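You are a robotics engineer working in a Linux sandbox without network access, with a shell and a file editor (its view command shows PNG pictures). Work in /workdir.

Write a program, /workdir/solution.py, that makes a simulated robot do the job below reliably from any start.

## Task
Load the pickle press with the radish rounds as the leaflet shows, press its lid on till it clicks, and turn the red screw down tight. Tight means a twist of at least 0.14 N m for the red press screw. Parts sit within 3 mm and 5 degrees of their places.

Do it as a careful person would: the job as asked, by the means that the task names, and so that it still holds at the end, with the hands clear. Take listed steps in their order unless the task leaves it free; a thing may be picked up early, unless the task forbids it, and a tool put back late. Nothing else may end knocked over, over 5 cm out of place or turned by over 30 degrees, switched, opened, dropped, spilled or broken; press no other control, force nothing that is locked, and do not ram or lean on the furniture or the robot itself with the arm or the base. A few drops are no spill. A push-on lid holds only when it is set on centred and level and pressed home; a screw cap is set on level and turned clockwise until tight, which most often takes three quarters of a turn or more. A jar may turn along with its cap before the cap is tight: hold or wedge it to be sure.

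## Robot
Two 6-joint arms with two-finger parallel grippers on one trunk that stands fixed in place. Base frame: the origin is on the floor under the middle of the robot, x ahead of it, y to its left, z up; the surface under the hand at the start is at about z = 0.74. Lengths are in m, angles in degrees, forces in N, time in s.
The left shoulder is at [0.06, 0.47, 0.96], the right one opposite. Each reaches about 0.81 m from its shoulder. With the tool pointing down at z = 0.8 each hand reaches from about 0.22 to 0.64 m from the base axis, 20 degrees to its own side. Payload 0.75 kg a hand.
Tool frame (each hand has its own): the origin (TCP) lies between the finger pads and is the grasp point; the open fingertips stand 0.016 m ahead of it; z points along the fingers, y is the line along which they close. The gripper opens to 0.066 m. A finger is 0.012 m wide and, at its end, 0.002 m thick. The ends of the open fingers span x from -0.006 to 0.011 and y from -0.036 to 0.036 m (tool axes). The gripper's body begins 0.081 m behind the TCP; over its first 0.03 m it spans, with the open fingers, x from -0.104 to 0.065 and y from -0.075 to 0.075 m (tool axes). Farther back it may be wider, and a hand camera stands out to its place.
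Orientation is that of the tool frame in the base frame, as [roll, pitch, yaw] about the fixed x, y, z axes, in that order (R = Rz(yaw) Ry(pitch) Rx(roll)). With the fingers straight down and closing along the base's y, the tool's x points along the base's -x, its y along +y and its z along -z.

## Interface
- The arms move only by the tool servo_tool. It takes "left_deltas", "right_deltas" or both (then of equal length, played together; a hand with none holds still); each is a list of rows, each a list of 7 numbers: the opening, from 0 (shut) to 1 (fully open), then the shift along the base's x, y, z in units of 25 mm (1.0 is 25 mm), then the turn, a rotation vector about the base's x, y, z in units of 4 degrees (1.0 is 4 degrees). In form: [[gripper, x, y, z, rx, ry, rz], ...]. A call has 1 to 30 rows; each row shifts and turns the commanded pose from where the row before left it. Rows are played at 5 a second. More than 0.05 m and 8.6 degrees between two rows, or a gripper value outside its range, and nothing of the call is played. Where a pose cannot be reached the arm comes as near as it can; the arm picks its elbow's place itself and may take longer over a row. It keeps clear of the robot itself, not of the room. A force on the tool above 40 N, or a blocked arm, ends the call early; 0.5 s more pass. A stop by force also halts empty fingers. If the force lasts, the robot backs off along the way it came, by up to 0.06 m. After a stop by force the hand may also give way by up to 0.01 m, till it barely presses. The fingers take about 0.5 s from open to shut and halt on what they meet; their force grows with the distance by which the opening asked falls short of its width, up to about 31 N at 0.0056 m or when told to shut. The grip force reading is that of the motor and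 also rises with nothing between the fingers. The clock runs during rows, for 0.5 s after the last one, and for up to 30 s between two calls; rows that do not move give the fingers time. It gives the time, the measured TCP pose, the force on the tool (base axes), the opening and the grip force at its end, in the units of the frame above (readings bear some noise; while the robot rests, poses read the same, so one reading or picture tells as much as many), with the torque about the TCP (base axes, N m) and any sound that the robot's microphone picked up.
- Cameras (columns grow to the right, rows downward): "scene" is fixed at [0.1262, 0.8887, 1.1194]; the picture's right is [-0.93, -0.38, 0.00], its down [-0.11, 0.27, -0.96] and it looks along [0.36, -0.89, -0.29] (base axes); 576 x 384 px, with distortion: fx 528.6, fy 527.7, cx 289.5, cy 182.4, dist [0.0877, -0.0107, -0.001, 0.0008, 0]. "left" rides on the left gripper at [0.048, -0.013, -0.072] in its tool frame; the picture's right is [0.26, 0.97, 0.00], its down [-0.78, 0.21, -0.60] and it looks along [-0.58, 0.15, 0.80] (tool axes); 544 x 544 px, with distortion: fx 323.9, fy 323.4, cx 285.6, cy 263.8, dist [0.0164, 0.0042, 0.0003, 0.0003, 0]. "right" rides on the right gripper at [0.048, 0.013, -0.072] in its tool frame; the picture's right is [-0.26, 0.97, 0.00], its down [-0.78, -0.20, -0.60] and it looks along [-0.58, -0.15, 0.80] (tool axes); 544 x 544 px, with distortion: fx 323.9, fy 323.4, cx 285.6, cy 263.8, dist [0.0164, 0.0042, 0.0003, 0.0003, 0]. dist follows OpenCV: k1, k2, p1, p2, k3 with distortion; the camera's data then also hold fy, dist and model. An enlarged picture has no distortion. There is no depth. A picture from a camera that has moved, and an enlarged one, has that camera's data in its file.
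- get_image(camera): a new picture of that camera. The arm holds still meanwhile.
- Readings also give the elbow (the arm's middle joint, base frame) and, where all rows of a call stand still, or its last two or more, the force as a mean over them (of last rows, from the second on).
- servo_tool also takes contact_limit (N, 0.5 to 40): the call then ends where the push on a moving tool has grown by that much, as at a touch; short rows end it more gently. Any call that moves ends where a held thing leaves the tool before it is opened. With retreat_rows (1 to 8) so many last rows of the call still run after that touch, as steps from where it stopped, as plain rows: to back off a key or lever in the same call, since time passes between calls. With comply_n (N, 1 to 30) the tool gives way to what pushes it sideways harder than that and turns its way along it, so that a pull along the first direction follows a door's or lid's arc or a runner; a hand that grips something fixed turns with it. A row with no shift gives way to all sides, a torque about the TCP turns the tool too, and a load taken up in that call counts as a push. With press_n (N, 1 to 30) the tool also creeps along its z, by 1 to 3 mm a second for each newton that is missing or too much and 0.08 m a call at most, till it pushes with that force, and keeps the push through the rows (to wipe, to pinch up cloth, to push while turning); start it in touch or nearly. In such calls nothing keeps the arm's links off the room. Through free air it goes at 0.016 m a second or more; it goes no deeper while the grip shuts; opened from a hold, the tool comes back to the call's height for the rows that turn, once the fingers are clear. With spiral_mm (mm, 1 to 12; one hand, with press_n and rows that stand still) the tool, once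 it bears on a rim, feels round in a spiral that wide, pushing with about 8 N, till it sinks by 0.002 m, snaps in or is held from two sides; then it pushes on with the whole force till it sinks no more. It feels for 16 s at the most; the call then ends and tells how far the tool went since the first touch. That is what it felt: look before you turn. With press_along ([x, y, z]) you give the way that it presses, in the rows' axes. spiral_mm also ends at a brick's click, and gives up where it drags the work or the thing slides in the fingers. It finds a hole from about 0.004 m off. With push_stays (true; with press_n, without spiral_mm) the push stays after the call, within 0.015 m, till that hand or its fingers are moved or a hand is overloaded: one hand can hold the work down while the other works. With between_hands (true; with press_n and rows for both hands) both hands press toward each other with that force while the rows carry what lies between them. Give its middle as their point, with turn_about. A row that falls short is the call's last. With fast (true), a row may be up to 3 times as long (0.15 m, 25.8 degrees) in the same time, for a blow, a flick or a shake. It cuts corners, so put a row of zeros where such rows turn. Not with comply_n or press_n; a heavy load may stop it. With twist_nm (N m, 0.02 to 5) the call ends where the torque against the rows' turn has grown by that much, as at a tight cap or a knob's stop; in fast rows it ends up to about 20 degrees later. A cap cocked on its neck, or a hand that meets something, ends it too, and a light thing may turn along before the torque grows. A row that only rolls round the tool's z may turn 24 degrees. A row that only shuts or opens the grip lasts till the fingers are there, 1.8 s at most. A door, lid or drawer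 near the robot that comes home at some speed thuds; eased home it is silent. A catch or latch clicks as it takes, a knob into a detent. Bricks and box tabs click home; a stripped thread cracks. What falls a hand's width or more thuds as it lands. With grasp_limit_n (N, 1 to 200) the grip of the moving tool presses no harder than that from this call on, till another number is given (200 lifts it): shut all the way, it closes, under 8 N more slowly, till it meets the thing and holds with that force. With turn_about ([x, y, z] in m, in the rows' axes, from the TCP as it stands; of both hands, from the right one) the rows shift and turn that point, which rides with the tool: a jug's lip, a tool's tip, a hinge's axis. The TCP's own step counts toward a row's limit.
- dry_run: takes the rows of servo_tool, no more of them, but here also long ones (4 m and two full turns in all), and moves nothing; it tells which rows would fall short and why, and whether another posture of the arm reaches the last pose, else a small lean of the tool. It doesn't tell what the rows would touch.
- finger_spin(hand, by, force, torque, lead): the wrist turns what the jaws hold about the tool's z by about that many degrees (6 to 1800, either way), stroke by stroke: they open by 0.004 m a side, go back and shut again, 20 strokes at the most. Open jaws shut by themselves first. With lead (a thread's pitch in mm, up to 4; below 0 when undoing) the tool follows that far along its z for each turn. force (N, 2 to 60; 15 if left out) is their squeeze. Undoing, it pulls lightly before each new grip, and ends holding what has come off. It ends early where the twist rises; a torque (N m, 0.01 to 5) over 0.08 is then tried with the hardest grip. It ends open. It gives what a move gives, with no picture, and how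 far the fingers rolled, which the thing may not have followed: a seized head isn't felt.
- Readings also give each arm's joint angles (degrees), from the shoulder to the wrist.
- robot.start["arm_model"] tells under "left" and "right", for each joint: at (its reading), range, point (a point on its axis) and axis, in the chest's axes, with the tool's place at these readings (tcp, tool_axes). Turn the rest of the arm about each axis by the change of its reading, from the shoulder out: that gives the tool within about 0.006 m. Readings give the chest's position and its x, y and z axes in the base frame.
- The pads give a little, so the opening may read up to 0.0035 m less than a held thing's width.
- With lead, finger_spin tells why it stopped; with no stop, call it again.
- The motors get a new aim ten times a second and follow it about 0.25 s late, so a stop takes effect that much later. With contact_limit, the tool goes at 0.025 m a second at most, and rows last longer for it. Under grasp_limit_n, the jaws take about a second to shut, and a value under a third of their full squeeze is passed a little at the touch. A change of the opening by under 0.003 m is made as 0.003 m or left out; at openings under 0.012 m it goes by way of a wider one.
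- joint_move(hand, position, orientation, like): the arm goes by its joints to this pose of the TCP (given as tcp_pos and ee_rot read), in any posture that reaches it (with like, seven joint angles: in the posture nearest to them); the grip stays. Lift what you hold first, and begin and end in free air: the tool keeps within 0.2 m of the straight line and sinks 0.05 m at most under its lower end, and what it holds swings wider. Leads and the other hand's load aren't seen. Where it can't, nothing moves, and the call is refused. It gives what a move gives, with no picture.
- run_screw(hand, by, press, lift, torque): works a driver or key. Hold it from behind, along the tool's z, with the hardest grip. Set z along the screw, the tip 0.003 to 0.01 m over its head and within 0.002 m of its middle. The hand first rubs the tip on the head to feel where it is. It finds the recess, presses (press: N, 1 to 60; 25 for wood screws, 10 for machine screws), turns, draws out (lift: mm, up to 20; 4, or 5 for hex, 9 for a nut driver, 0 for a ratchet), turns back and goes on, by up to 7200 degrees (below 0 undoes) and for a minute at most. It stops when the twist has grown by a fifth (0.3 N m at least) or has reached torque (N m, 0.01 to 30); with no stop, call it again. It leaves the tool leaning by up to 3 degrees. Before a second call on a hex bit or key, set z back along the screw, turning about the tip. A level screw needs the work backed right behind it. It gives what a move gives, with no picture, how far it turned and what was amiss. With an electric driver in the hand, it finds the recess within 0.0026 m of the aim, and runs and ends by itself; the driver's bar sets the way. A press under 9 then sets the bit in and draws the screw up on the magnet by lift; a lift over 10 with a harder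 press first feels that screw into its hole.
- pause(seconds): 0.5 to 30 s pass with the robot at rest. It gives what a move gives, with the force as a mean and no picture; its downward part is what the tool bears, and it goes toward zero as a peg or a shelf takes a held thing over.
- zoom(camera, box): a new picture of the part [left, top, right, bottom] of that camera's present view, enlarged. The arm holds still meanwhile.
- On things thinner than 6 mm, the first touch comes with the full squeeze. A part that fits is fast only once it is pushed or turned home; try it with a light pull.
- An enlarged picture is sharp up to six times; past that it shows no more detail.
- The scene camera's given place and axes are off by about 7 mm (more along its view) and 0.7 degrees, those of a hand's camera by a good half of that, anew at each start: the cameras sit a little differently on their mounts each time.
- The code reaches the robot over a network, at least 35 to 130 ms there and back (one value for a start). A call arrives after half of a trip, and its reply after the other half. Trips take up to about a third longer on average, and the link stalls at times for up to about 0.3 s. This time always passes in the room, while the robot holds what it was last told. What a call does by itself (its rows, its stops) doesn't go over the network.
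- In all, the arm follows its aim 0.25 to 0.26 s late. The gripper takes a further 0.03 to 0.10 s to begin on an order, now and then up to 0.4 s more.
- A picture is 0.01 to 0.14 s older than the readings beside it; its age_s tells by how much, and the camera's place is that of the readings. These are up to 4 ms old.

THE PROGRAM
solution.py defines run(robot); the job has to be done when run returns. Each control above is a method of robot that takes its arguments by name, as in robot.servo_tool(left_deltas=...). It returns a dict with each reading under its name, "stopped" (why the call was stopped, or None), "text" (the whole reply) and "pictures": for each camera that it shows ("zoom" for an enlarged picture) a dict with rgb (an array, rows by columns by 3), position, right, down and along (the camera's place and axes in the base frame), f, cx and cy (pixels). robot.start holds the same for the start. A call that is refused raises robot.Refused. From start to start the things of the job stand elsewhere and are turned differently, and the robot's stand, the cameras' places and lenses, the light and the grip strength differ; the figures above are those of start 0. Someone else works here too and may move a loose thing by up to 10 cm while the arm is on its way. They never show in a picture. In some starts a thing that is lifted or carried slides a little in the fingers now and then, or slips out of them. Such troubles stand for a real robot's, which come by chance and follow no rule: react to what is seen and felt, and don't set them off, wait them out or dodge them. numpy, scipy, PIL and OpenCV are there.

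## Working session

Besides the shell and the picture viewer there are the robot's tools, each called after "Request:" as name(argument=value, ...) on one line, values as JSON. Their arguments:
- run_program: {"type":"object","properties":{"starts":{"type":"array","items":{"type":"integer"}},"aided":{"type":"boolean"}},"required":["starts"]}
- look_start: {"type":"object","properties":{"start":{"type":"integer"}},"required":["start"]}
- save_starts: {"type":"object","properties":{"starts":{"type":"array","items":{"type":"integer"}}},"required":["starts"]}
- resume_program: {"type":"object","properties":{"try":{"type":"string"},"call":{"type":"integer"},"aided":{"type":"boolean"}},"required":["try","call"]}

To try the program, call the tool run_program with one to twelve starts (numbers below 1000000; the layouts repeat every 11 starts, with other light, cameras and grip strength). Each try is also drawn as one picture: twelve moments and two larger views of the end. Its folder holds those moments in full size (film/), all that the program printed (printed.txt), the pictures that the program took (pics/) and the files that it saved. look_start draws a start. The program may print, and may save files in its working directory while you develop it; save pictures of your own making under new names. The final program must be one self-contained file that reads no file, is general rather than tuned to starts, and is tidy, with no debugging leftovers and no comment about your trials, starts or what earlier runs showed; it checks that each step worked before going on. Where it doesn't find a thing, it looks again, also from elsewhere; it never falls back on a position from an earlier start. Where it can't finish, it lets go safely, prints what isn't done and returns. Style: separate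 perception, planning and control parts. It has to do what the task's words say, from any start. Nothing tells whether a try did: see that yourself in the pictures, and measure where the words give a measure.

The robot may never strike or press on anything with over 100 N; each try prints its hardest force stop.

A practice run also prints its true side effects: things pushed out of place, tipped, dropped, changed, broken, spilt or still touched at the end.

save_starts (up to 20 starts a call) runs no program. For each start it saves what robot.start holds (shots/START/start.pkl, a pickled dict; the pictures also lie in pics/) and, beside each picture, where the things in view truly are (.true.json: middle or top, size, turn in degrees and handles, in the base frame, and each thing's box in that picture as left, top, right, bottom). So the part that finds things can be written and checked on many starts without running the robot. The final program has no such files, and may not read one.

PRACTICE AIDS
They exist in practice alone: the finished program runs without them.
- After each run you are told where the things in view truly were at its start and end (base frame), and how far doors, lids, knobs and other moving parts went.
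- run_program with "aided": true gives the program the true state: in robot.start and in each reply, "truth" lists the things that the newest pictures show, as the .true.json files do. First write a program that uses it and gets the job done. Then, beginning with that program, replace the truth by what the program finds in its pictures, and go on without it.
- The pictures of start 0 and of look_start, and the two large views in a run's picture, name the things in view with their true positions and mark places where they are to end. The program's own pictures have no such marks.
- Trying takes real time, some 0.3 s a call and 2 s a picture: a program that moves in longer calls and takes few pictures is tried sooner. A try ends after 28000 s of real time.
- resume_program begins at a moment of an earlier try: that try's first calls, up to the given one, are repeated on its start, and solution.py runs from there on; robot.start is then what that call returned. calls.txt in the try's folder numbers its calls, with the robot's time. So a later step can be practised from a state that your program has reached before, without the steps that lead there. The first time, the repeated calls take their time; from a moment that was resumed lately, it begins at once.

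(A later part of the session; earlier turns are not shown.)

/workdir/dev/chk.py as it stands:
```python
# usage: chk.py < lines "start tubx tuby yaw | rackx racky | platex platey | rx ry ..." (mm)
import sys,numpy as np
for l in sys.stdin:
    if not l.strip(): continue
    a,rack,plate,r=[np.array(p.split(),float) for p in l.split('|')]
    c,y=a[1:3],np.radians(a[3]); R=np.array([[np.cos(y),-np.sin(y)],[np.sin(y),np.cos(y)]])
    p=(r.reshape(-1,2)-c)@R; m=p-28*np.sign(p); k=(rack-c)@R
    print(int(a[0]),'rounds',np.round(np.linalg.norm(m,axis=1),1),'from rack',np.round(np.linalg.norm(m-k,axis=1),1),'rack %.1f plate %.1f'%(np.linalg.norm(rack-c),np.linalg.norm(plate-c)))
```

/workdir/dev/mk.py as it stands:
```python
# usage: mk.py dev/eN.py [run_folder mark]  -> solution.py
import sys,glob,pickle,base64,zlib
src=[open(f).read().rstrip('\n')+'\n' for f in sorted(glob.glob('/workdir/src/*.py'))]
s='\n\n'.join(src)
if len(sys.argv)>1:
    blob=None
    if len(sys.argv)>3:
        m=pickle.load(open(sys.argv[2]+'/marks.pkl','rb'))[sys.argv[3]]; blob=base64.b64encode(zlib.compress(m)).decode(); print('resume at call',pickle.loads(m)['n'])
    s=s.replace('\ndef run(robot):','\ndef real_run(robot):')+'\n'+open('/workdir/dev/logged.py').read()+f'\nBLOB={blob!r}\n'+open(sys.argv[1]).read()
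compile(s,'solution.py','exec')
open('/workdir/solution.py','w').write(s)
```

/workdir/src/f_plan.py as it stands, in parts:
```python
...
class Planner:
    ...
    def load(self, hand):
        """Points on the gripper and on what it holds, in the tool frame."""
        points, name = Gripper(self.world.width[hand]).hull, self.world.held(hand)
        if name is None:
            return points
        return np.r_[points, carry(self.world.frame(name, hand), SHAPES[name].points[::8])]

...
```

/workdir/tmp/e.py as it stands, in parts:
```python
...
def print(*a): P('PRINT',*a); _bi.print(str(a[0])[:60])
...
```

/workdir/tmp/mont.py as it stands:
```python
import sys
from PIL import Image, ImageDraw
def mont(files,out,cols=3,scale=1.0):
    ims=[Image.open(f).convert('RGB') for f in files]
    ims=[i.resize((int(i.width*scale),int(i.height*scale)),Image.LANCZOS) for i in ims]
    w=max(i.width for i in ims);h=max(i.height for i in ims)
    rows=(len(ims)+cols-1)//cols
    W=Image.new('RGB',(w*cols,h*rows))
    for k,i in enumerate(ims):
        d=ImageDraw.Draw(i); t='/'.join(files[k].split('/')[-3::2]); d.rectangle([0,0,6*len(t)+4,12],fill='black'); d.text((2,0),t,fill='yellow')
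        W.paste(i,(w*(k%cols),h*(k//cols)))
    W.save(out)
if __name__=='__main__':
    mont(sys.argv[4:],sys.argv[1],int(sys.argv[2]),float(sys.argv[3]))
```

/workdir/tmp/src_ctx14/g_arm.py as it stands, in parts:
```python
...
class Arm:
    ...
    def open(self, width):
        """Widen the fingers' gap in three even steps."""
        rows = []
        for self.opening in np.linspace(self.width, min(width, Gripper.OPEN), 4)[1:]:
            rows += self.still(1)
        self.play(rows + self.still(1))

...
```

Request:
run_program(starts=[269,270,249,221])

```text
start 269: the program ran to its end; ended at 1087 s after 552 calls; force stops 0; side effects: none; picture: runs/075_start269/film.png
truly, at the start (base frame, m): pickle press tub middle [0.453, -0.055, 0.773], turned -90.0 degrees; drain rack middle [0.312, -0.057, 0.753], turned -80.0 degrees; pressure plate middle [0.297, 0.082, 0.751], turned -99.0 degrees; radish round middle [0.317, -0.179, 0.759], turned 179.0 degrees; radish round middle [0.383, -0.182, 0.759], turned -9.0 degrees; radish round middle [0.56, -0.09, 0.751], turned 122.0 degrees; radish round middle [0.582, -0.16, 0.751], turned 82.0 degrees; pickle press lid middle [0.442, 0.088, 0.757], turned -92.0 degrees; red press screw middle [0.558, -0.029, 0.761], turned -121.0 degrees; screw holder middle [0.565, 0.02, 0.755], turned -90.0 degrees; steel tea infuser middle [0.283, -0.28, 0.762], turned -90.0 degrees; radish dish middle [0.378, -0.178, 0.744], turned -84.0 degrees; tea ball middle [0.353, -0.28, 0.751], turned -90.0 degrees; blue guest cup middle [0.423, -0.28, 0.773], turned -90.0 degrees; wooden saucer middle [0.523, -0.28, 0.746], turned -90.0 degrees; pink napkin middle [0.367, -0.48, 0.746], its own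 corners [[0.253, -0.389, 0.744], [0.266, -0.633, 0.753], [0.369, -0.406, 0.745], [0.502, -0.374, 0.744]], 66% lying open
truly, at the end (base frame, m): pickle press tub middle [0.455, -0.051, 0.773], turned -94.0 degrees; drain rack middle [0.455, -0.05, 0.756], turned -94.0 degrees; pressure plate middle [0.455, -0.051, 0.783], turned 176.0 degrees; radish round middle [0.429, -0.021, 0.761], turned 176.0 degrees; radish round middle [0.484, -0.026, 0.761], turned 128.0 degrees; pickle press lid middle [0.455, -0.051, 0.816], turned 176.0 degrees; red press screw middle [0.455, -0.051, 0.823], turned -20.0 degrees; steel tea infuser middle [0.283, -0.28, 0.762], turned -90.0 degrees; pink napkin middle [0.367, -0.48, 0.746], its own corners [[0.253, -0.389, 0.744], [0.266, -0.633, 0.753], [0.369, -0.406, 0.745], [0.502, -0.374, 0.744]], 66% lying open; tea ball middle [0.353, -0.28, 0.751], turned -90.0 degrees; blue guest cup middle [0.423, -0.28, 0.773], turned -90.0 degrees; radish dish middle [0.378, -0.178, 0.744], turned -84.0 degrees; wooden saucer middle [0.523, -0.28, 0.746], turned -90.0 degrees
The press is loaded, its lid has clicked and the screw is ti

start 270: the program ran to its end; ended at 985 s after 507 calls; force stops 0; side effects: none; picture: runs/075_start270/film.png
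truly, at the start (base frame, m): pickle press tub middle [0.44, -0.047, 0.773], turned -91.0 degrees; drain rack middle [0.29, -0.039, 0.753], turned -90.0 degrees; pressure plate middle [0.313, 0.108, 0.751], turned -88.0 degrees; radish round middle [0.3, -0.215, 0.758], turned -3.0 degrees; radish round middle [0.354, -0.146, 0.757], turned 4.0 degrees; radish round middle [0.614, -0.054, 0.751], turned 176.0 degrees; radish round middle [0.606, -0.171, 0.751], turned -25.0 degrees; pickle press lid middle [0.453, 0.113, 0.757], turned -87.0 degrees; red press screw middle [0.423, -0.169, 0.769], turned -101.0 degrees; screw holder middle [0.565, 0.02, 0.755], turned -90.0 degrees; steel tea infuser middle [0.283, -0.28, 0.762], turned -90.0 degrees; radish dish middle [0.39, -0.177, 0.744], turned -86.0 degrees; tea ball middle [0.353, -0.28, 0.751], turned -90.0 degrees; blue guest cup middle [0.423, -0.28, 0.773], turned -90.0 degrees; wooden saucer middle [0.523, -0.28, 0.746], turned -90.0 degrees
truly, at the end (base frame, m): pickle press tub middle [0.438, -0.049, 0.773], turned -94.0 degrees; drain rack middle [0.438, -0.049, 0.756], turned -94.0 degrees; pressure plate middle [0.437, -0.049, 0.783], turned 176.0 degrees; radish round middle [0.412, -0.02, 0.761], turned -102.0 degrees; radish round middle [0.468, -0.024, 0.761], turned -69.0 degrees; radish round middle [0.407, -0.075, 0.761], turned -80.0 degrees; pickle press lid middle [0.438, -0.049, 0.816], turned 177.0 degrees; red press screw middle [0.438, -0.049, 0.823], turned 176.0 degrees; steel tea infuser middle [0.283, -0.28, 0.762], turned -90.0 degrees; pink napkin middle [0.367, -0.48, 0.746], its own corners [[0.253, -0.389, 0.744], [0.267, -0.633, 0.753], [0.369, -0.406, 0.745], [0.502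, -0.374, 0.744]], 66% lying open; tea ball middle [0.353, -0.28, 0.751], turned -90.0 degrees; blue guest cup middle [0.423, -0.28, 0.773], turned -90.0 degrees; radish dish middle [0.39, -0.177, 0.744], turned -86.0 degrees; wooden saucer middle [0.523, -0.28, 0.746], turned -90.0 degrees; blue cup lid middle [0.62, -0.31, 0.755], turned -90.0 degrees
The press is loaded, its lid has clicked and the screw is ti

start 249: the program ran to its end; ended at 1112 s after 572 calls; force stops 0; side effects: none; picture: runs/075_start249/film.png
truly, at the start (base frame, m): pickle press tub middle [0.49, -0.1, 0.773], turned -6.0 degrees; drain rack middle [0.349, -0.101, 0.753], turned 11.0 degrees; pressure plate middle [0.37, 0.044, 0.751], turned -92.0 degrees; radish round middle [0.352, -0.22, 0.759], turned -94.0 degrees; radish round middle [0.421, -0.225, 0.759], turned -94.0 degrees; radish round middle [0.676, -0.217, 0.751], turned 157.0 degrees; radish round middle [0.558, -0.22, 0.759], turned -1.0 degrees; pickle press lid middle [0.5, 0.053, 0.757], turned -89.0 degrees; red press screw middle [0.645, -0.137, 0.761], turned -4.0 degrees; blue guest cup middle [0.473, -0.33, 0.773], turned -90.0 degrees; steel tea infuser middle [0.333, -0.33, 0.762], turned -90.0 degrees; tea ball middle [0.403, -0.33, 0.751], turned -90.0 degrees; radish dish middle [0.455, -0.228, 0.744], turned -94.0 degrees; wooden saucer middle [0.573, -0.33, 0.746], turned -90.0 degrees; pink napkin middle [0.417, -0.53, 0.746], its own corners [[0.303, -0.439, 0.744], [0.316, -0.683, 0.753], [0.419, -0.456, 0.745], [0.552, -0.424, 0.744]], 66% lying open; blue cup lid middle [0.67, -0.36, 0.755], turned -90.0 degrees
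truly, at the end (base frame, m): pickle press tub middle [0.488, -0.102, 0.773], turned -6.0 degrees; drain rack middle [0.489, -0.101, 0.756], turned -6.0 degrees; pressure plate middle [0.488, -0.101, 0.783], turned -96.0 degrees; radish round middle [0.513, -0.132, 0.761], turned -8.0 degrees; radish round middle [0.519, -0.077, 0.761], turned 34.0 degrees; radish round middle [0.465, -0.071, 0.761], turned -145.0 degrees; radish round middle [0.457, -0.127, 0.761], turned 3.0 degrees; pickle press lid middle [0.488, -0.102, 0.816], turned -6.0 degrees; red press screw middle [0.488, -0.102, 0.823], turned 54.0 degrees; steel tea infuser middle [0.333, -0.33, 0.762], turned -90.0 degrees; tea ball middle [0.403, -0.33, 0.751], turned -90.0 degrees; pink napkin middle [0.417, -0.53, 0.746], its own corners [[0.303, -0.439, 0.744], [0.316, -0.683, 0.753], [0.419, -0.456, 0.745], [0.552, -0.424, 0.744]], 66% lying open; blue guest cup middle [0.473, -0.33, 0.773], turned -90.0 degrees; radish dish middle [0.455, -0.228, 0.744], turned -94.0 degrees; wooden saucer middle [0.573, -0.33, 0.746], turned -90.0 degrees
the radish 4 lies too far off for this grip; planning anew
The press is loaded, its lid has clicked and the screw is ti

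start 221: the program ran to its end; ended at 1193 s after 635 calls; force stops 0; side effects: none; picture: runs/075_start221/film.png
truly, at the start (base frame, m): pickle press tub middle [0.446, -0.045, 0.773], turned -94.0 degrees; drain rack middle [0.291, -0.037, 0.753], turned -94.0 degrees; pressure plate middle [0.29, 0.115, 0.751], turned -91.0 degrees; radish round middle [0.269, -0.178, 0.757], turned -29.0 degrees; radish round middle [0.377, -0.164, 0.759], turned -92.0 degrees; radish round middle [0.479, -0.181, 0.759], turned 114.0 degrees; radish round middle [0.56, -0.192, 0.755], turned -51.0 degrees; pickle press lid middle [0.45, 0.114, 0.757], turned -79.0 degrees; red press screw middle [0.609, -0.101, 0.761], turned 30.0 degrees; blue guest cup middle [0.423, -0.28, 0.773], turned -90.0 degrees; steel tea infuser middle [0.283, -0.28, 0.762], turned -90.0 degrees; tea ball middle [0.353, -0.28, 0.751], turned -90.0 degrees; radish dish middle [0.412, -0.165, 0.744], turned -92.0 degrees; wooden saucer middle [0.523, -0.28, 0.746], turned -90.0 degrees; screw holder middle [0.565, 0.02, 0.755], turned -90.0 degrees; pink napkin middle [0.367, -0.48, 0.746], its own corners [[0.253, -0.389, 0.744], [0.267, -0.633, 0.753], [0.369, -0.406, 0.745], [0.502, -0.374, 0.744]], 66% lying open
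truly, at the end (base frame, m): pickle press tub middle [0.444, -0.044, 0.773], turned -97.0 degrees; drain rack middle [0.445, -0.044, 0.756], turned -97.0 degrees; pressure plate middle [0.445, -0.044, 0.783], turned -97.0 degrees; radish round middle [0.468, -0.076, 0.761], turned 129.0 degrees; radish round middle [0.42, -0.014, 0.761], turned -97.0 degrees; radish round middle [0.413, -0.068, 0.761], turned 11.0 degrees; pickle press lid middle [0.444, -0.044, 0.816], turned -7.0 degrees; red press screw middle [0.444, -0.044, 0.823], turned 53.0 degrees; steel tea infuser middle [0.283, -0.28, 0.762], turned -90.0 degrees; pink napkin middle [0.367, -0.48, 0.746], its own corners [[0.253, -0.389, 0.744], [0.267, -0.633, 0.753], [0.369, -0.406, 0.745], [0.502, -0.374, 0.744]], 66% lying open; tea ball middle [0.353, -0.28, 0.751], turned -90.0 degrees; blue guest cup middle [0.423, -0.28, 0.773], turned -90.0 degrees; wooden saucer middle [0.523, -0.28, 0.746], turned -90.0 degrees; radish dish middle [0.412, -0.165, 0.744], turned -92.0 degrees
The press is loaded, its lid has clicked and the screw is ti
```

```bash
cd /workdir; python3 dev/chk.py <<'E'
269 455 -51 -94 | 455 -50 | 455 -51 | 429 -21 484 -26
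270 438 -49 -94 | 438 -49 | 437 -49 | 412 -20 468 -24 407 -75
249 488 -102 -6 | 489 -101 | 488 -101 | 513 -132 519 -77 465 -71 457 -127
221 444 -44 -97 | 445 -44 | 445 -44 | 468 -76 420 -14 413 -68
E
grep -B6 -A12 "planning anew" runs/075_start249/out.txt | cut -c1-130; grep "TAKE screw" -A1 runs/075_start269/out.txt
```

```text
269 rounds [0.1 1.3] from rack [0.9 2.2] rack 1.0 plate 0.0
270 rounds [0.9 1.  1.1] from rack [0.9 1.  1.1] rack 0.0 plate 1.0
249 rounds [0.8 0.2 1.9 0.2] from rack [0.9 1.2 1.2 1.6] rack 1.4 plate 1.0
221 rounds [0.9 1.3 0.4] from rack [1.6 1.4 0.9] rack 1.0 plate 1.0
[106]   rests True [-0.1  0.2 -0.5 -0.1 -0.4 -0. ]
MARK lay_round radish 4 call 106
[106] TAKE radish 4 5.0 right radish head 40 vert 27 
    [108] right sees screw: True 63/63 s=1 [ 0.3  0.4  0.7 -0.2 -0.  -0.2]
    [108] right sees radish 4: False 148/150 s=34 [ 1.6 -0.4 -1.7  4.1  2.4  5.2]
    [108] right sees radish 4: True 146/148 s=1 [ 1.7 -0.4 -1.7  4.4  6.6  3.3]
PRINT the radish 4 lies too far off for this grip; planning anew
[108] TAKE radish 4 5.8 right radish head 30 vert 29 
    [110] right sees screw: True 52/54 s=1 [ 0.3  0.   0.2 -0.1  0.2  0. ]
    [110] right sees radish 4: True 143/144 s=0 [ 0.   0.   0.1 -0.1 -0.9  0.5]
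    [112] right sees radish 4: True 140/146 s=1 [-0.2  0.1  0.2 -0.3 -0.6  0.3]
[115]   follows True [-1.2  0.3 -1.  -0.1  0.4  0. ]
    [118] right sees radish 4: True 118/131 s=0 [ 0.9  0.5  0.4 -0.   0.4 -0.2]
[118]   took 0.0375 [-0.8 -0.4 -1.  -0.1  0.  -0.3]
    [120] right sees tub: True 37/52 s=1 [ 0.3  0.4  0.3  0.   0.2 -0.2]
    [120] right sees rack: True 43/51 s=4 [ 0.6 -0.   0.1 -0.1 -0.1  0.2]
    [120] right sees plate: True 64/65 s=3 [ 0.3 -0.1 -0.9 -0.1  0.1  0.1]
    [120] right sees radish 2: True 103/116 s=2 [ 0.5 -0.1 -0.   0.1  0.1  0. ]
    [120] right sees radish 4: True 110/133 s=0 [ 0.1  0.1  0.4 -0.3  0.7  0. ]
[246] TAKE screw 12.4 left faces head -119 vert 43 stop
    [250] left sees lid: True 39/42 s=7 [-0.2  2.9  2.4 -0.1 -0.3  0.1]
--
[264] TAKE screw 1.9 left screw head -30 vert 33 
    [266] left sees screw: True 76/86 s=2 [-0.1  2.   1.2  0.1  0.1 -0.3]
```

```bash
cd /workdir && for f in runs/0[4-7]*/out.txt; do s=${f#*start}; s=${s%/*}; if [ $((s%11)) = 5 ]; then echo "$f: $(grep "TAKE screw\|PRINT.*again" $f | cut -d' ' -f3- | cut -c1-45 | tr '\n' '|')"; fi; done; python3 - <<'E'
import json,glob,numpy as np
row=[]
for f in sorted(glob.glob('runs/069_start269/pics/*.json')):
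    d=json.load(open(f)); n=int(f.split('/')[-1][:3])
    if 255<n<400 and 'zoom' not in f: row.append('%s:%s'%(f.split('/')[-1][:5],','.join('%d'%round(1000*x) for x in d['position'])))
print('  '.join(row))
E
```

```text
runs/040_start159/out.txt: screw 11.9 right shank head 50 vert 42 stop|screw 4.4 right screw head -150 vert 45 |
runs/045_start170/out.txt: plate is not where it was; trying again|screw 14.2 left faces head -119 vert 43 stop|screw 2.0 left screw head -150 vert 35 |screw is not where it was; trying again|screw 2.6 left screw head 90 vert 22 |
runs/045_start181/out.txt: rack is not where it was; trying again|screw 12.1 right shank head 50 vert 42 stop|screw 3.7 right screw head -150 vert 40 |
runs/045_start192/out.txt: screw 11.9 right shank head 50 vert 42 stop|screw 4.3 right screw head -150 vert 45 |
runs/047_start170/out.txt: 
runs/048_start159/out.txt: screw 12.5 right shank head 50 vert 42 stop|screw 4.5 right screw head -150 vert 45 |
runs/050_start159/out.txt: radish 4 sits badly in the fingers; trying ag|radish 4 sits badly in the fingers; trying ag|radish 4 sits badly in the fingers; trying ag|radish 4 sits badly in the fingers; trying ag|radish 4 sits badly in the fingers; trying ag|radish 4 sits badly in the fingers; trying ag|
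runs/051_start159/out.txt: 
runs/052_start225/out.txt: screw 11.8 right shank head 50 vert 42 stop|screw 4.6 right faces head -60 vert 10 stop|screw 1.9 left screw head -150 vert 33 |
runs/057_start236/out.txt: screw 10.4 left faces head -119 vert 43 stop|screw 1.9 left screw head -30 vert 32 |
runs/061_start247/out.txt: screw 11.8 left faces head -119 vert 43 stop|screw 1.9 left screw head -30 vert 33 |
runs/066_start258/out.txt: screw 11.9 right shank head 50 vert 42 stop|screw 4.6 right faces head -60 vert 10 stop|screw 1.9 left screw head -150 vert 33 |
runs/075_start269/out.txt: screw 12.4 left faces head -119 vert 43 stop|screw 1.9 left screw head -30 vert 33 |
258_r:385,-81,971  259_r:385,-81,971  261_r:416,-4,917  266_r:416,-4,869  270_r:386,-81,972  271_r:385,-81,972  273_r:386,-81,969  274_r:386,-81,969  276_r:286,22,880  278_r:286,23,837  287_r:287,24,866  289_r:387,-59,927  295_r:387,-58,903  300_r:392,-54,859  305_r:385,-80,969  306_r:385,-80,969  310_l:373,60,870  312_l:374,60,828  319_l:374,60,860  321_l:417,20,919  328_l:415,21,892  332_l:418,18,881  337_l:357,38,954  338_l:357,38,954  342_r:403,-88,927  353_r:600,-106,850  355_r:600,-107,807  373_r:410,-92,1028  377_r:496,-189,1006  379_r:508,-104,871  381_r:506,-107,828  385_r:506,-108,855  388_r:334,6,853  392_r:340,5,887  395_r:224,53,852  397_r:223,52,808
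```

```bash
cd /workdir && P=runs/069_start269/pics; python3 tmp/mont.py tmp/m.png 4 0.7 $P/353_right.png $P/355_right.png $P/373_right.png $P/377_right.png $P/379_right.png $P/381_right.png $P/385_right.png $P/388_right.png; ls $P | grep png | sed -n '/^34/,/^42/p' | tr '\n' ' '
```

```text
342_right.png 353_right.png 355_right.png 373_right.png 377_right.png 379_right.png 381_right.png 385_right.png 388_right.png 392_right.png 395_right.png 397_right.png 401_right.png 404_right.png 408_zoom.png 409_right.png 417_right.png 420_zoom.png 
```

View /workdir/tmp/m.png

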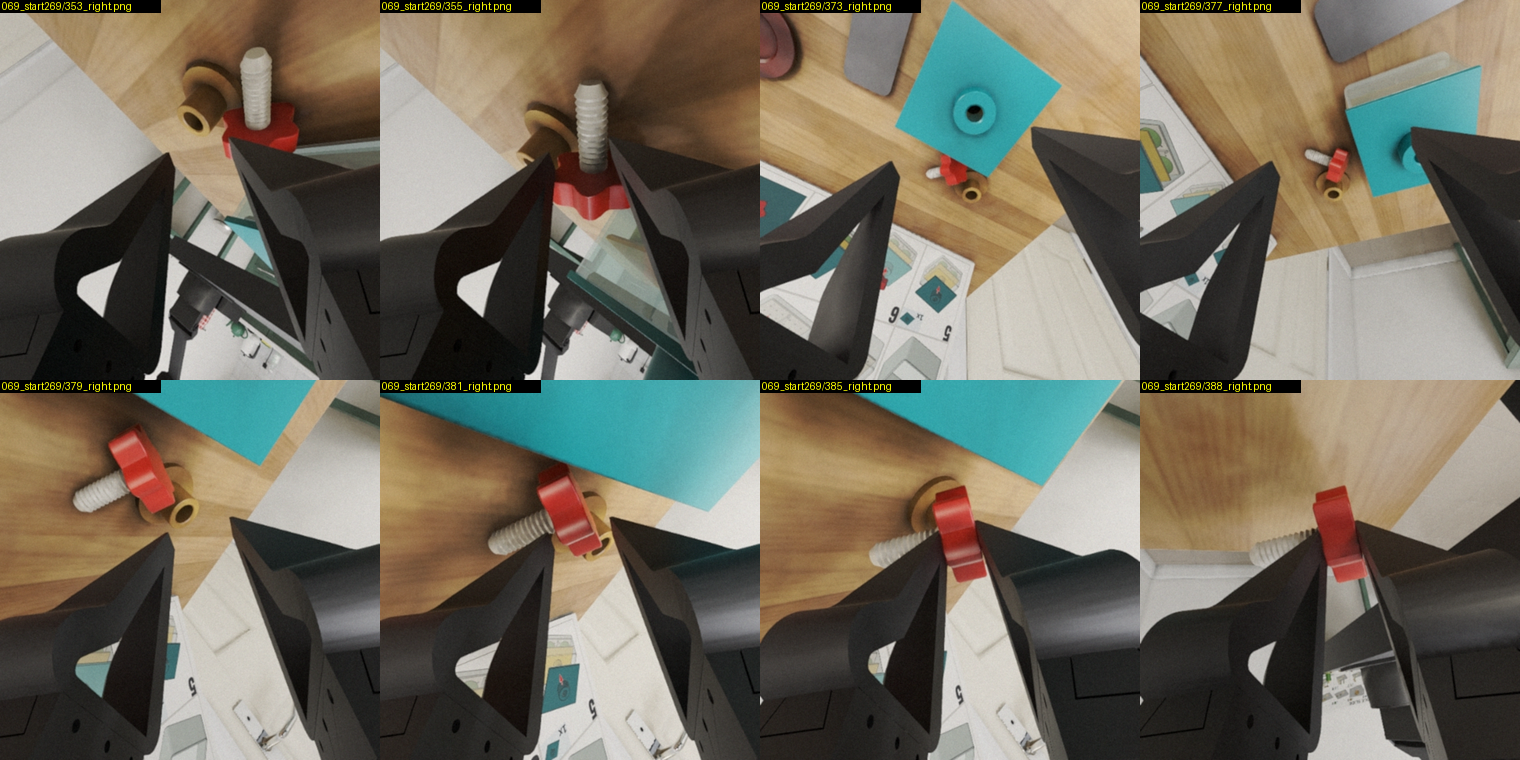

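```bash
cd /workdir && python3 dev/mk.py && awk 'length>100' solution.py | wc -l && cp solution.py tmp/plain_v3.py
```

```text
0
```

Request:
run_program(starts=[279,280,281,282,283,284,285,286,287,288,289])

```text
start 279: the program ran to its end; ended at 1006 s after 521 calls; force stops 0; side effects: none; picture: runs/076_start279/film.png
truly, at the start (base frame, m): pickle press tub middle [0.453, -0.055, 0.773], turned -90.0 degrees; drain rack middle [0.314, -0.051, 0.753], turned -95.0 degrees; pressure plate middle [0.401, 0.082, 0.751], turned -3.0 degrees; radish round middle [0.281, -0.158, 0.759], turned -94.0 degrees; radish round middle [0.35, -0.162, 0.759], turned -94.0 degrees; radish round middle [0.465, -0.189, 0.759], turned -97.0 degrees; radish round middle [0.613, -0.119, 0.751], turned 125.0 degrees; pickle press lid middle [0.593, 0.125, 0.757], turned 176.0 degrees; red press screw middle [0.622, -0.21, 0.761], turned -108.0 degrees; blue guest cup middle [0.423, -0.28, 0.773], turned -90.0 degrees; radish dish middle [0.384, -0.164, 0.744], turned -94.0 degrees; tea ball middle [0.353, -0.28, 0.751], turned -90.0 degrees; steel tea infuser middle [0.283, -0.28, 0.762], turned -90.0 degrees; wooden saucer middle [0.523, -0.28, 0.746], turned -90.0 degrees; screw holder middle [0.565, 0.02, 0.755], turned -90.0 degrees; blue cup lid middle [0.62, -0.31, 0.755], turned -90.0 degrees
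truly, at the end (base frame, m): pickle press tub middle [0.446, -0.05, 0.773], turned -93.0 degrees; drain rack middle [0.448, -0.05, 0.756], turned -93.0 degrees; pressure plate middle [0.448, -0.051, 0.783], turned -3.0 degrees; radish round middle [0.417, -0.076, 0.761], turned 161.0 degrees; radish round middle [0.473, -0.081, 0.761], turned 87.0 degrees; pickle press lid middle [0.446, -0.05, 0.816], turned 177.0 degrees; red press screw middle [0.446, -0.05, 0.823], turned 42.0 degrees; steel tea infuser middle [0.283, -0.28, 0.762], turned -90.0 degrees; pink napkin middle [0.367, -0.48, 0.746], its own corners [[0.253, -0.389, 0.744], [0.267, -0.633, 0.753], [0.369, -0.406, 0.745], [0.502, -0.374, 0.744]], 66% lying open; tea ball middle [0.353, -0.28, 0.751], turned -90.0 degrees; blue guest cup middle [0.423, -0.28, 0.773], turned -90.0 degrees; radish dish middle [0.384, -0.164, 0.744], turned -94.0 degrees; wooden saucer middle [0.523, -0.28, 0.746], turned -90.0 degrees
The press is loaded, its lid has clicked and the screw is tight.

start 280: the program ran to its end; ended at 1025 s after 517 calls; force stops 0; side effects: none; picture: runs/076_start280/film.png
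truly, at the start (base frame, m): pickle press tub middle [0.453, -0.055, 0.773], turned -90.0 degrees; drain rack middle [0.312, -0.057, 0.753], turned -80.0 degrees; pressure plate middle [0.297, 0.082, 0.751], turned -99.0 degrees; radish round middle [0.317, -0.179, 0.759], turned 179.0 degrees; radish round middle [0.383, -0.182, 0.759], turned -9.0 degrees; radish round middle [0.56, -0.09, 0.751], turned 122.0 degrees; radish round middle [0.582, -0.16, 0.751], turned 82.0 degrees; pickle press lid middle [0.442, 0.088, 0.757], turned -92.0 degrees; red press screw middle [0.558, -0.029, 0.761], turned -121.0 degrees; blue guest cup middle [0.423, -0.28, 0.773], turned -90.0 degrees; steel tea infuser middle [0.283, -0.28, 0.762], turned -90.0 degrees; tea ball middle [0.353, -0.28, 0.751], turned -90.0 degrees; radish dish middle [0.378, -0.178, 0.744], turned -84.0 degrees; wooden saucer middle [0.523, -0.28, 0.746], turned -90.0 degrees; screw holder middle [0.565, 0.02, 0.755], turned -90.0 degrees; pink napkin middle [0.367, -0.48, 0.746], its own corners [[0.253, -0.389, 0.744], [0.266, -0.633, 0.753], [0.369, -0.406, 0.745], [0.502, -0.374, 0.744]], 66% lying open
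truly, at the end (base frame, m): pickle press tub middle [0.46, -0.054, 0.773], turned -92.0 degrees; drain rack middle [0.46, -0.054, 0.756], turned -92.0 degrees; pressure plate middle [0.461, -0.055, 0.783], turned 178.0 degrees; radish round middle [0.433, -0.026, 0.761], turned 175.0 degrees; pickle press lid middle [0.46, -0.054, 0.816], turned 178.0 degrees; red press screw middle [0.46, -0.054, 0.823], turned -2.0 degrees; steel tea infuser middle [0.283, -0.28, 0.762], turned -90.0 degrees; pink napkin middle [0.367, -0.48, 0.746], its own corners [[0.253, -0.389, 0.744], [0.266, -0.633, 0.753], [0.369, -0.406, 0.745], [0.502, -0.374, 0.744]], 66% lying open; tea ball middle [0.353, -0.28, 0.751], turned -90.0 degrees; blue guest cup middle [0.423, -0.28, 0.773], turned -90.0 degrees; radish dish middle [0.378, -0.178, 0.744], turned -84.0 degrees; wooden saucer middle [0.523, -0.28, 0.746], turned -90.0 degrees
the radish 4 lies too far off for this grip; planning anew
The press is loaded, its lid has clicked and the screw is tight.

start 281: the program ran to its end; ended at 1123 s after 580 calls; force stops 0; side effects: none; picture: runs/076_start281/film.png
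truly, at the start (base frame, m): pickle press tub middle [0.44, -0.047, 0.773], turned -91.0 degrees; drain rack middle [0.29, -0.04, 0.753], turned -90.0 degrees; pressure plate middle [0.313, 0.108, 0.751], turned -88.0 degrees; radish round middle [0.3, -0.215, 0.758], turned -3.0 degrees; radish round middle [0.354, -0.146, 0.757], turned 3.0 degrees; radish round middle [0.614, -0.055, 0.751], turned 176.0 degrees; radish round middle [0.606, -0.171, 0.751], turned -25.0 degrees; pickle press lid middle [0.453, 0.112, 0.757], turned -87.0 degrees; red press screw middle [0.423, -0.169, 0.769], turned -101.0 degrees; blue guest cup middle [0.423, -0.28, 0.773], turned -90.0 degrees; tea ball middle [0.353, -0.28, 0.751], turned -90.0 degrees; steel tea infuser middle [0.283, -0.28, 0.762], turned -90.0 degrees; radish dish middle [0.39, -0.177, 0.744], turned -86.0 degrees; wooden saucer middle [0.523, -0.28, 0.746], turned -90.0 degrees; screw holder middle [0.565, 0.02, 0.755], turned -90.0 degrees; pink napkin middle [0.367, -0.48, 0.746], its own corners [[0.253, -0.389, 0.744], [0.266, -0.633, 0.753], [0.369, -0.406, 0.745], [0.502, -0.374, 0.744]], 66% lying open
truly, at the end (base frame, m): pickle press tub middle [0.436, -0.049, 0.773], turned -95.0 degrees; drain rack middle [0.437, -0.048, 0.756], turned -95.0 degrees; pressure plate middle [0.437, -0.048, 0.783], turned -95.0 degrees; radish round middle [0.412, -0.019, 0.761], turned -91.0 degrees; radish round middle [0.467, -0.023, 0.761], turned -72.0 degrees; radish round middle [0.405, -0.074, 0.761], turned -72.0 degrees; pickle press lid middle [0.436, -0.049, 0.816], turned 175.0 degrees; red press screw middle [0.436, -0.049, 0.823], turned 41.0 degrees; steel tea infuser middle [0.283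, -0.28, 0.762], turned -90.0 degrees; pink napkin middle [0.367, -0.48, 0.746], its own corners [[0.253, -0.389, 0.744], [0.266, -0.633, 0.753], [0.369, -0.406, 0.745], [0.502, -0.374, 0.744]], 66% lying open; tea ball middle [0.353, -0.28, 0.751], turned -90.0 degrees; blue guest cup middle [0.423, -0.28, 0.773], turned -90.0 degrees; radish dish middle [0.39, -0.177, 0.744], turned -86.0 degrees; wooden saucer middle [0.523, -0.28, 0.746], turned -90.0 degrees; blue cup lid middle [0.62, -0.31, 0.755], turned -90.0 degrees
the plate is not between the fingers; trying again
The press is loaded, its lid has clicked and the screw is tight.

start 282: the program ran to its end; ended at 1031 s after 554 calls; force stops 0; side effects: none; picture: runs/076_start282/film.png
truly, at the start (base frame, m): pickle press tub middle [0.49, -0.1, 0.773], turned -6.0 degrees; drain rack middle [0.349, -0.101, 0.753], turned 11.0 degrees; pressure plate middle [0.37, 0.044, 0.751], turned -92.0 degrees; radish round middle [0.352, -0.22, 0.759], turned -94.0 degrees; radish round middle [0.421, -0.225, 0.759], turned -94.0 degrees; radish round middle [0.676, -0.217, 0.751], turned 157.0 degrees; radish round middle [0.558, -0.22, 0.759], turned -1.0 degrees; pickle press lid middle [0.5, 0.053, 0.757], turned -89.0 degrees; red press screw middle [0.645, -0.137, 0.761], turned -4.0 degrees; blue guest cup middle [0.473, -0.33, 0.773], turned -90.0 degrees; steel tea infuser middle [0.333, -0.33, 0.762], turned -90.0 degrees; tea ball middle [0.403, -0.33, 0.751], turned -90.0 degrees; radish dish middle [0.455, -0.228, 0.744], turned -94.0 degrees; pink napkin middle [0.417, -0.53, 0.746], its own corners [[0.303, -0.439, 0.744], [0.316, -0.683, 0.753], [0.419, -0.456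, 0.745], [0.552, -0.424, 0.744]], 66% lying open; wooden saucer middle [0.573, -0.33, 0.746], turned -90.0 degrees; blue cup lid middle [0.67, -0.36, 0.755], turned -90.0 degrees
truly, at the end (base frame, m): pickle press tub middle [0.492, -0.099, 0.773], turned -8.0 degrees; drain rack middle [0.493, -0.098, 0.756], turned -8.0 degrees; pressure plate middle [0.493, -0.098, 0.783], turned 172.0 degrees; radish round middle [0.516, -0.13, 0.761], turned -10.0 degrees; radish round middle [0.461, -0.122, 0.761], turned 1.0 degrees; pickle press lid middle [0.492, -0.099, 0.816], turned -8.0 degrees; red press screw middle [0.492, -0.099, 0.823], turned 37.0 degrees; steel tea infuser middle [0.333, -0.33, 0.762], turned -90.0 degrees; tea ball middle [0.403, -0.33, 0.751], turned -90.0 degrees; pink napkin middle [0.417, -0.53, 0.746], its own corners [[0.303, -0.439, 0.744], [0.316, -0.683, 0.753], [0.419, -0.456, 0.745], [0.552, -0.424, 0.744]], 66% lying open; blue guest cup middle [0.473, -0.33, 0.773], turned -90.0 degrees; radish dish middle [0.455, -0.228, 0.744], turned -94.0 degrees; wooden saucer middle [0.573, -0.33, 0.746], turned -90.0 degrees
The press is loaded, its lid has clicked and the screw is tight.

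start 283: the program ran to its end; ended at 1175 s after 612 calls; force stops 0; side effects: none; picture: runs/076_start283/film.png
truly, at the start (base frame, m): pickle press tub middle [0.461, 0.049, 0.773], turned -90.0 degrees; drain rack middle [0.295, 0.044, 0.753], turned -83.0 degrees; pressure plate middle [0.313, 0.212, 0.751], turned -91.0 degrees; radish round middle [0.288, -0.072, 0.759], turned 30.0 degrees; radish round middle [0.462, -0.094, 0.759], turned 118.0 degrees; radish round middle [0.631, 0.167, 0.751], turned 95.0 degrees; radish round middle [0.551, -0.09, 0.759], turned -164.0 degrees; pickle press lid middle [0.445, 0.214, 0.757], turned -92.0 degrees; red press screw middle [0.634, 0.083, 0.761], turned -145.0 degrees; steel tea infuser middle [0.283, -0.18, 0.762], turned -90.0 degrees; tea ball middle [0.353, -0.18, 0.751], turned -90.0 degrees; blue guest cup middle [0.423, -0.18, 0.773], turned -90.0 degrees; radish dish middle [0.423, -0.072, 0.744], turned -95.0 degrees; wooden saucer middle [0.523, -0.18, 0.746], turned -90.0 degrees; screw holder middle [0.565, 0.12, 0.755], turned -90.0 degrees; pink napkin middle [0.367, -0.38, 0.746], its own corners [[0.253, -0.289, 0.744], [0.266, -0.533, 0.753], [0.369, -0.306, 0.745], [0.502, -0.274, 0.744]], 66% lying open
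truly, at the end (base frame, m): pickle press tub middle [0.461, 0.057, 0.773], turned -93.0 degrees; drain rack middle [0.462, 0.056, 0.756], turned -93.0 degrees; pressure plate middle [0.461, 0.058, 0.783], turned -3.0 degrees; radish round middle [0.431, 0.03, 0.761], turned -5.0 degrees; radish round middle [0.435, 0.086, 0.761], turned 28.0 degrees; radish round middle [0.49, 0.084, 0.761], turned 119.0 degrees; pickle press lid middle [0.461, 0.057, 0.816], turned -93.0 degrees; red press screw middle [0.461, 0.057, 0.823], turned 117.0 degrees; pink napkin middle [0.367, -0.38, 0.746], its own corners [[0.253, -0.289, 0.744], [0.266, -0.533, 0.753], [0.369, -0.306, 0.745], [0.502, -0.274, 0.744]], 66% lying open; steel tea infuser middle [0.283, -0.18, 0.762], turned -90.0 degrees; tea ball middle [0.353, -0.18, 0.751], turned -90.0 degrees; blue guest cup middle [0.423, -0.18, 0.773], turned -90.0 degrees; wooden saucer middle [0.523, -0.18, 0.746], turned -90.0 degrees
The press is loaded, its lid has clicked and the screw is tight.

start 284: the program ran to its end; ended at 1113 s after 609 calls; force stops 0; side effects: none; picture: runs/076_start284/film.png
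truly, at the start (base frame, m): pickle press tub middle [0.454, 0.149, 0.773], turned -90.0 degrees; drain rack middle [0.305, 0.178, 0.753], turned -85.0 degrees; pressure plate middle [0.294, 0.315, 0.751], turned -96.0 degrees; radish round middle [0.308, 0.049, 0.759], turned 173.0 degrees; radish round middle [0.382, -0.003, 0.756], turned 103.0 degrees; radish round middle [0.626, 0.146, 0.751], turned -80.0 degrees; radish round middle [0.602, 0.052, 0.751], turned -97.0 degrees; pickle press lid middle [0.448, 0.297, 0.757], turned -94.0 degrees; red press screw middle [0.506, 0.034, 0.769], turned 161.0 degrees; steel tea infuser middle [0.283, -0.08, 0.762], turned -90.0 degrees; tea ball middle [0.353, -0.08, 0.751], turned -90.0 degrees; blue guest cup middle [0.423, -0.08, 0.773], turned -90.0 degrees; radish dish middle [0.401, 0.033, 0.744], turned -92.0 degrees; wooden saucer middle [0.523, -0.08, 0.746], turned -90.0 degrees; pink napkin middle [0.367, -0.28, 0.746], its own corners [[0.253, -0.189, 0.744], [0.266, -0.433, 0.753], [0.369, -0.206, 0.745], [0.502, -0.174, 0.744]], 66% lying open; screw holder middle [0.565, 0.22, 0.755], turned -90.0 degrees
truly, at the end (base frame, m): pickle press tub middle [0.455, 0.152, 0.773], turned -92.0 degrees; drain rack middle [0.455, 0.152, 0.756], turned -92.0 degrees; pressure plate middle [0.454, 0.153, 0.783], turned -92.0 degrees; radish round middle [0.428, 0.18, 0.761], turned 173.0 degrees; radish round middle [0.48, 0.124, 0.761], turned 156.0 degrees; radish round middle [0.426, 0.125, 0.761], turned -174.0 degrees; pickle press lid middle [0.455, 0.152, 0.816], turned 178.0 degrees; red press screw middle [0.455, 0.152, 0.823], turned -2.0 degrees; pink napkin middle [0.367, -0.28, 0.746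], its own corners [[0.253, -0.189, 0.744], [0.266, -0.433, 0.753], [0.369, -0.206, 0.745], [0.502, -0.174, 0.744]], 66% lying open; steel tea infuser middle [0.283, -0.08, 0.762], turned -90.0 degrees; tea ball middle [0.353, -0.08, 0.751], turned -90.0 degrees; screw holder middle [0.565, 0.22, 0.755], turned -90.0 degrees; blue guest cup middle [0.423, -0.08, 0.773], turned -90.0 degrees
The press is loaded, its lid has clicked and the screw is tight.

start 285: the program ran to its end; ended at 1094 s after 555 calls; force stops 0; side effects: none; picture: runs/076_start285/film.png
truly, at the start (base frame, m): pickle press tub middle [0.453, 0.095, 0.773], turned -90.0 degrees; drain rack middle [0.303, 0.104, 0.753], turned -92.0 degrees; pressure plate middle [0.285, 0.246, 0.751], turned 162.0 degrees; radish round middle [0.287, -0.057, 0.758], turned 60.0 degrees; radish round middle [0.361, -0.025, 0.759], turned -90.0 degrees; radish round middle [0.614, 0.081, 0.751], turned -164.0 degrees; radish round middle [0.545, -0.036, 0.755], turned 153.0 degrees; pickle press lid middle [0.454, 0.246, 0.757], turned -85.0 degrees; red press screw middle [0.595, 0.273, 0.761], turned 59.0 degrees; steel tea infuser middle [0.283, -0.13, 0.762], turned -90.0 degrees; tea ball middle [0.353, -0.13, 0.751], turned -90.0 degrees; blue guest cup middle [0.423, -0.13, 0.773], turned -90.0 degrees; radish dish middle [0.395, -0.025, 0.744], turned -90.0 degrees; wooden saucer middle [0.523, -0.13, 0.746], turned -90.0 degrees; pink napkin middle [0.367, -0.33, 0.746], its own corners [[0.253, -0.239, 0.744], [0.266, -0.483, 0.753], [0.369, -0.256, 0.745], [0.502, -0.224, 0.744]], 66% lying open; blue cup lid middle [0.62, -0.16, 0.755], turned -90.0 degrees
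truly, at the end (base frame, m): pickle press tub middle [0.452, 0.101, 0.773], turned -92.0 degrees; drain rack middle [0.452, 0.102, 0.756], turned -93.0 degrees; pressure plate middle [0.453, 0.101, 0.783], turned 88.0 degrees; radish round middle [0.478, 0.073, 0.761], turned 126.0 degrees; radish round middle [0.423, 0.074, 0.761], turned -25.0 degrees; pickle press lid middle [0.452, 0.101, 0.816], turned 178.0 degrees; red press screw middle [0.452, 0.101, 0.823], turned -3.0 degrees; pink napkin middle [0.367, -0.33, 0.746], its own corners [[0.253, -0.239, 0.744], [0.266, -0.483, 0.753], [0.369, -0.256, 0.745], [0.502, -0.224, 0.744]], 66% lying open; steel tea infuser middle [0.283, -0.13, 0.762], turned -90.0 degrees; tea ball middle [0.353, -0.13, 0.751], turned -90.0 degrees; blue guest cup middle [0.423, -0.13, 0.773], turned -90.0 degrees
the radish 3 is not between the fingers; trying again
The press is loaded, its lid has clicked and the screw is tight.

start 286: the program ran to its end; ended at 1045 s after 526 calls; force stops 0; side effects: none; picture: runs/076_start286/film.png
truly, at the start (base frame, m): pickle press tub middle [0.442, 0.082, 0.773], turned -90.0 degrees; drain rack middle [0.31, 0.095, 0.753], turned -88.0 degrees; pressure plate middle [0.314, 0.222, 0.751], turned -88.0 degrees; radish round middle [0.35, -0.068, 0.755], turned -105.0 degrees; radish round middle [0.576, 0.023, 0.751], turned 79.0 degrees; radish round middle [0.408, -0.05, 0.759], turned -90.0 degrees; radish round middle [0.58, -0.048, 0.751], turned 79.0 degrees; pickle press lid middle [0.455, 0.261, 0.757], turned -86.0 degrees; red press screw middle [0.598, 0.239, 0.761], turned 84.0 degrees; steel tea infuser middle [0.283, -0.13,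 0.762], turned -90.0 degrees; tea ball middle [0.353, -0.13, 0.751], turned -90.0 degrees; blue guest cup middle [0.423, -0.13, 0.773], turned -90.0 degrees; radish dish middle [0.395, -0.025, 0.744], turned -90.0 degrees; wooden saucer middle [0.523, -0.13, 0.746], turned -90.0 degrees; screw holder middle [0.565, 0.17, 0.755], turned -90.0 degrees; pink napkin middle [0.367, -0.33, 0.746], its own corners [[0.253, -0.239, 0.744], [0.266, -0.483, 0.753], [0.369, -0.256, 0.745], [0.502, -0.224, 0.744]], 66% lying open
truly, at the end (base frame, m): pickle press tub middle [0.441, 0.081, 0.773], turned -92.0 degrees; drain rack middle [0.441, 0.081, 0.756], turned -92.0 degrees; pressure plate middle [0.442, 0.08, 0.783], turned -92.0 degrees; radish round middle [0.47, 0.108, 0.761], turned 158.0 degrees; radish round middle [0.413, 0.109, 0.761], turned -166.0 degrees; pickle press lid middle [0.441, 0.081, 0.816], turned 178.0 degrees; red press screw middle [0.441, 0.081, 0.823], turned -3.0 degrees; pink napkin middle [0.367, -0.33, 0.746], its own corners [[0.253, -0.239, 0.744], [0.266, -0.483, 0.753], [0.369, -0.256, 0.745], [0.502, -0.224, 0.744]], 66% lying open; steel tea infuser middle [0.283, -0.13, 0.762], turned -90.0 degrees; tea ball middle [0.353, -0.13, 0.751], turned -90.0 degrees; blue guest cup middle [0.423, -0.13, 0.773], turned -90.0 degrees
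The press is loaded, its lid has clicked and the screw is tight.

start 287: the program ran to its end; ended at 1176 s after 614 calls; force stops 0; side effects: none; picture: runs/076_start287/film.png
truly, at the start (base frame, m): pickle press tub middle [0.446, -0.045, 0.773], turned -94.0 degrees; drain rack middle [0.291, -0.038, 0.753], turned -94.0 degrees; pressure plate middle [0.29, 0.115, 0.751], turned -91.0 degrees; radish round middle [0.269, -0.178, 0.757], turned -29.0 degrees; radish round middle [0.377, -0.164, 0.759], turned -92.0 degrees; radish round middle [0.479, -0.181, 0.759], turned 114.0 degrees; radish round middle [0.56, -0.192, 0.755], turned -51.0 degrees; pickle press lid middle [0.45, 0.113, 0.757], turned -79.0 degrees; red press screw middle [0.609, -0.101, 0.761], turned 30.0 degrees; blue guest cup middle [0.423, -0.28, 0.773], turned -90.0 degrees; radish dish middle [0.412, -0.165, 0.744], turned -92.0 degrees; steel tea infuser middle [0.283, -0.28, 0.762], turned -90.0 degrees; tea ball middle [0.353, -0.28, 0.751], turned -90.0 degrees; wooden saucer middle [0.523, -0.28, 0.746], turned -90.0 degrees; screw holder middle [0.565, 0.02, 0.755], turned -90.0 degrees; blue cup lid middle [0.62, -0.31, 0.755], turned -90.0 degrees
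truly, at the end (base frame, m): pickle press tub middle [0.441, -0.042, 0.773], turned -97.0 degrees; drain rack middle [0.441, -0.042, 0.756], turned -97.0 degrees; pressure plate middle [0.441, -0.042, 0.783], turned -97.0 degrees; radish round middle [0.465, -0.073, 0.761], turned 127.0 degrees; radish round middle [0.409, -0.067, 0.761], turned 149.0 degrees; pickle press lid middle [0.441, -0.042, 0.816], turned -7.0 degrees; red press screw middle [0.441, -0.042, 0.823], turned -7.0 degrees; steel tea infuser middle [0.283, -0.28, 0.762], turned -90.0 degrees; pink napkin middle [0.367, -0.48, 0.746], its own corners [[0.253, -0.389, 0.744], [0.266, -0.633, 0.753], [0.369, -0.406, 0.745], [0.502, -0.374, 0.744]], 66% lying open; tea ball middle [0.353, -0.28, 0.751], turned -90.0 degrees; blue guest cup middle [0.423, -0.28, 0.773], turned -90.0 degrees; wooden saucer middle [0.523, -0.28, 0.746], turned -90.0 degrees; radish dish middle [0.412, -0.165, 0.744], turned -92.0 degrees
the lid slipped out of the fingers; trying again
The press is loaded, its lid has clicked and the screw is tight.

start 288: the program ran to its end; ended at 1076 s after 550 calls; force stops 0; side effects: none; picture: runs/076_start288/film.png
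truly, at the start (base frame, m): pickle press tub middle [0.454, -0.046, 0.773], turned -84.0 degrees; drain rack middle [0.29, -0.053, 0.753], turned -90.0 degrees; pressure plate middle [0.303, 0.091, 0.751], turned 165.0 degrees; radish round middle [0.288, -0.162, 0.759], turned -91.0 degrees; radish round middle [0.358, -0.181, 0.759], turned -21.0 degrees; radish round middle [0.426, -0.164, 0.759], turned -91.0 degrees; radish round middle [0.606, -0.184, 0.751], turned 175.0 degrees; pickle press lid middle [0.458, 0.105, 0.757], turned -96.0 degrees; red press screw middle [0.611, -0.1, 0.761], turned -22.0 degrees; blue guest cup middle [0.423, -0.28, 0.773], turned -90.0 degrees; tea ball middle [0.353, -0.28, 0.751], turned -90.0 degrees; steel tea infuser middle [0.283, -0.28, 0.762], turned -90.0 degrees; radish dish middle [0.392, -0.164, 0.744], turned -91.0 degrees; wooden saucer middle [0.523, -0.28, 0.746], turned -90.0 degrees; screw holder middle [0.565, 0.02, 0.755], turned -90.0 degrees; pink napkin middle [0.367, -0.48, 0.746], its own corners [[0.253, -0.389, 0.744], [0.266, -0.633, 0.753], [0.369, -0.406, 0.745], [0.502, -0.374, 0.744]], 66% lying open
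truly, at the end (base frame, m): pickle press tub middle [0.447, -0.037, 0.773], turned -88.0 degrees; drain rack middle [0.448, -0.037, 0.756], turned -88.0 degrees; pressure plate middle [0.448, -0.036, 0.783], turned 92.0 degrees; radish round middle [0.418, -0.011, 0.761], turned -85.0 degrees; radish round middle [0.474, -0.009, 0.761], turned -170.0 degrees; pickle press lid middle [0.447, -0.037, 0.816], turned -178.0 degrees; red press screw middle [0.447, -0.037, 0.823], turned 47.0 degrees; steel tea infuser middle [0.283, -0.28, 0.762], turned -90.0 degrees; pink napkin middle [0.367, -0.48, 0.746], its own corners [[0.253, -0.389, 0.744], [0.266, -0.633, 0.753], [0.369, -0.406, 0.745], [0.502, -0.374, 0.744]], 66% lying open; tea ball middle [0.353, -0.28, 0.751], turned -90.0 degrees; blue guest cup middle [0.423, -0.28, 0.773], turned -90.0 degrees; radish dish middle [0.392, -0.164, 0.744], turned -91.0 degrees; wooden saucer middle [0.523, -0.28, 0.746], turned -90.0 degrees; blue cup lid middle [0.62, -0.31, 0.755], turned -90.0 degrees
the rack is not between the fingers; trying again
the plate slipped out of the fingers; trying again
The press is loaded, its lid has clicked and the screw is tight.

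start 289: the program ran to its end; ended at 1153 s after 597 calls; force stops 0; side effects: none; picture: runs/076_start289/film.png
truly, at the start (base frame, m): pickle press tub middle [0.449, 0.044, 0.773], turned -88.0 degrees; drain rack middle [0.298, 0.035, 0.753], turned -81.0 degrees; pressure plate middle [0.304, 0.199, 0.751], turned 167.0 degrees; radish round middle [0.273, -0.114, 0.757], turned 139.0 degrees; radish round middle [0.367, -0.078, 0.759], turned -88.0 degrees; radish round middle [0.529, -0.056, 0.759], turned 107.0 degrees; radish round middle [0.608, 0.203, 0.751], turned -8.0 degrees; pickle press lid middle [0.453, 0.193, 0.757], turned -90.0 degrees; red press screw middle [0.638, 0.07, 0.761], turned -177.0 degrees; steel tea infuser middle [0.283, -0.18, 0.762], turned -90.0 degrees; tea ball middle [0.353, -0.18, 0.751], turned -90.0 degrees; radish dish middle [0.401, -0.076, 0.744], turned -88.0 degrees; screw holder middle [0.565, 0.12, 0.755], turned -90.0 degrees; blue guest cup middle [0.423, -0.18, 0.773], turned -90.0 degrees; wooden saucer middle [0.523, -0.18, 0.746], turned -90.0 degrees; pink napkin middle [0.367, -0.38, 0.746], its own corners [[0.253, -0.289, 0.744], [0.266, -0.533, 0.753], [0.369, -0.306, 0.745], [0.502, -0.274, 0.744]], 66% lying open
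truly, at the end (base frame, m): pickle press tub middle [0.444, 0.044, 0.773], turned -90.0 degrees; drain rack middle [0.445, 0.044, 0.756], turned -91.0 degrees; pressure plate middle [0.445, 0.043, 0.783], turned 179.0 degrees; radish round middle [0.472, 0.016, 0.761], turned -47.0 degrees; radish round middle [0.417, 0.073, 0.761], turned 49.0 degrees; radish round middle [0.417, 0.016, 0.761], turned 37.0 degrees; pickle press lid middle [0.444, 0.044, 0.816], turned -91.0 degrees; red press screw middle [0.444, 0.044, 0.823], turned 59.0 degrees; pink napkin middle [0.367, -0.38, 0.746], its own corners [[0.253, -0.289, 0.744], [0.266, -0.533, 0.753], [0.369, -0.306, 0.745], [0.502, -0.274, 0.744]], 66% lying open; steel tea infuser middle [0.283, -0.18, 0.762], turned -90.0 degrees; tea ball middle [0.353, -0.18, 0.751], turned -90.0 degrees; blue guest cup middle [0.423, -0.18, 0.773], turned -90.0 degrees; wooden saucer middle [0.523, -0.18, 0.746], turned -90.0 degrees; radish dish middle [0.401, -0.076, 0.744], turned -88.0 degrees
the plate is not where it was; trying again
The press is loaded, its lid has clicked and the screw is tight.
```

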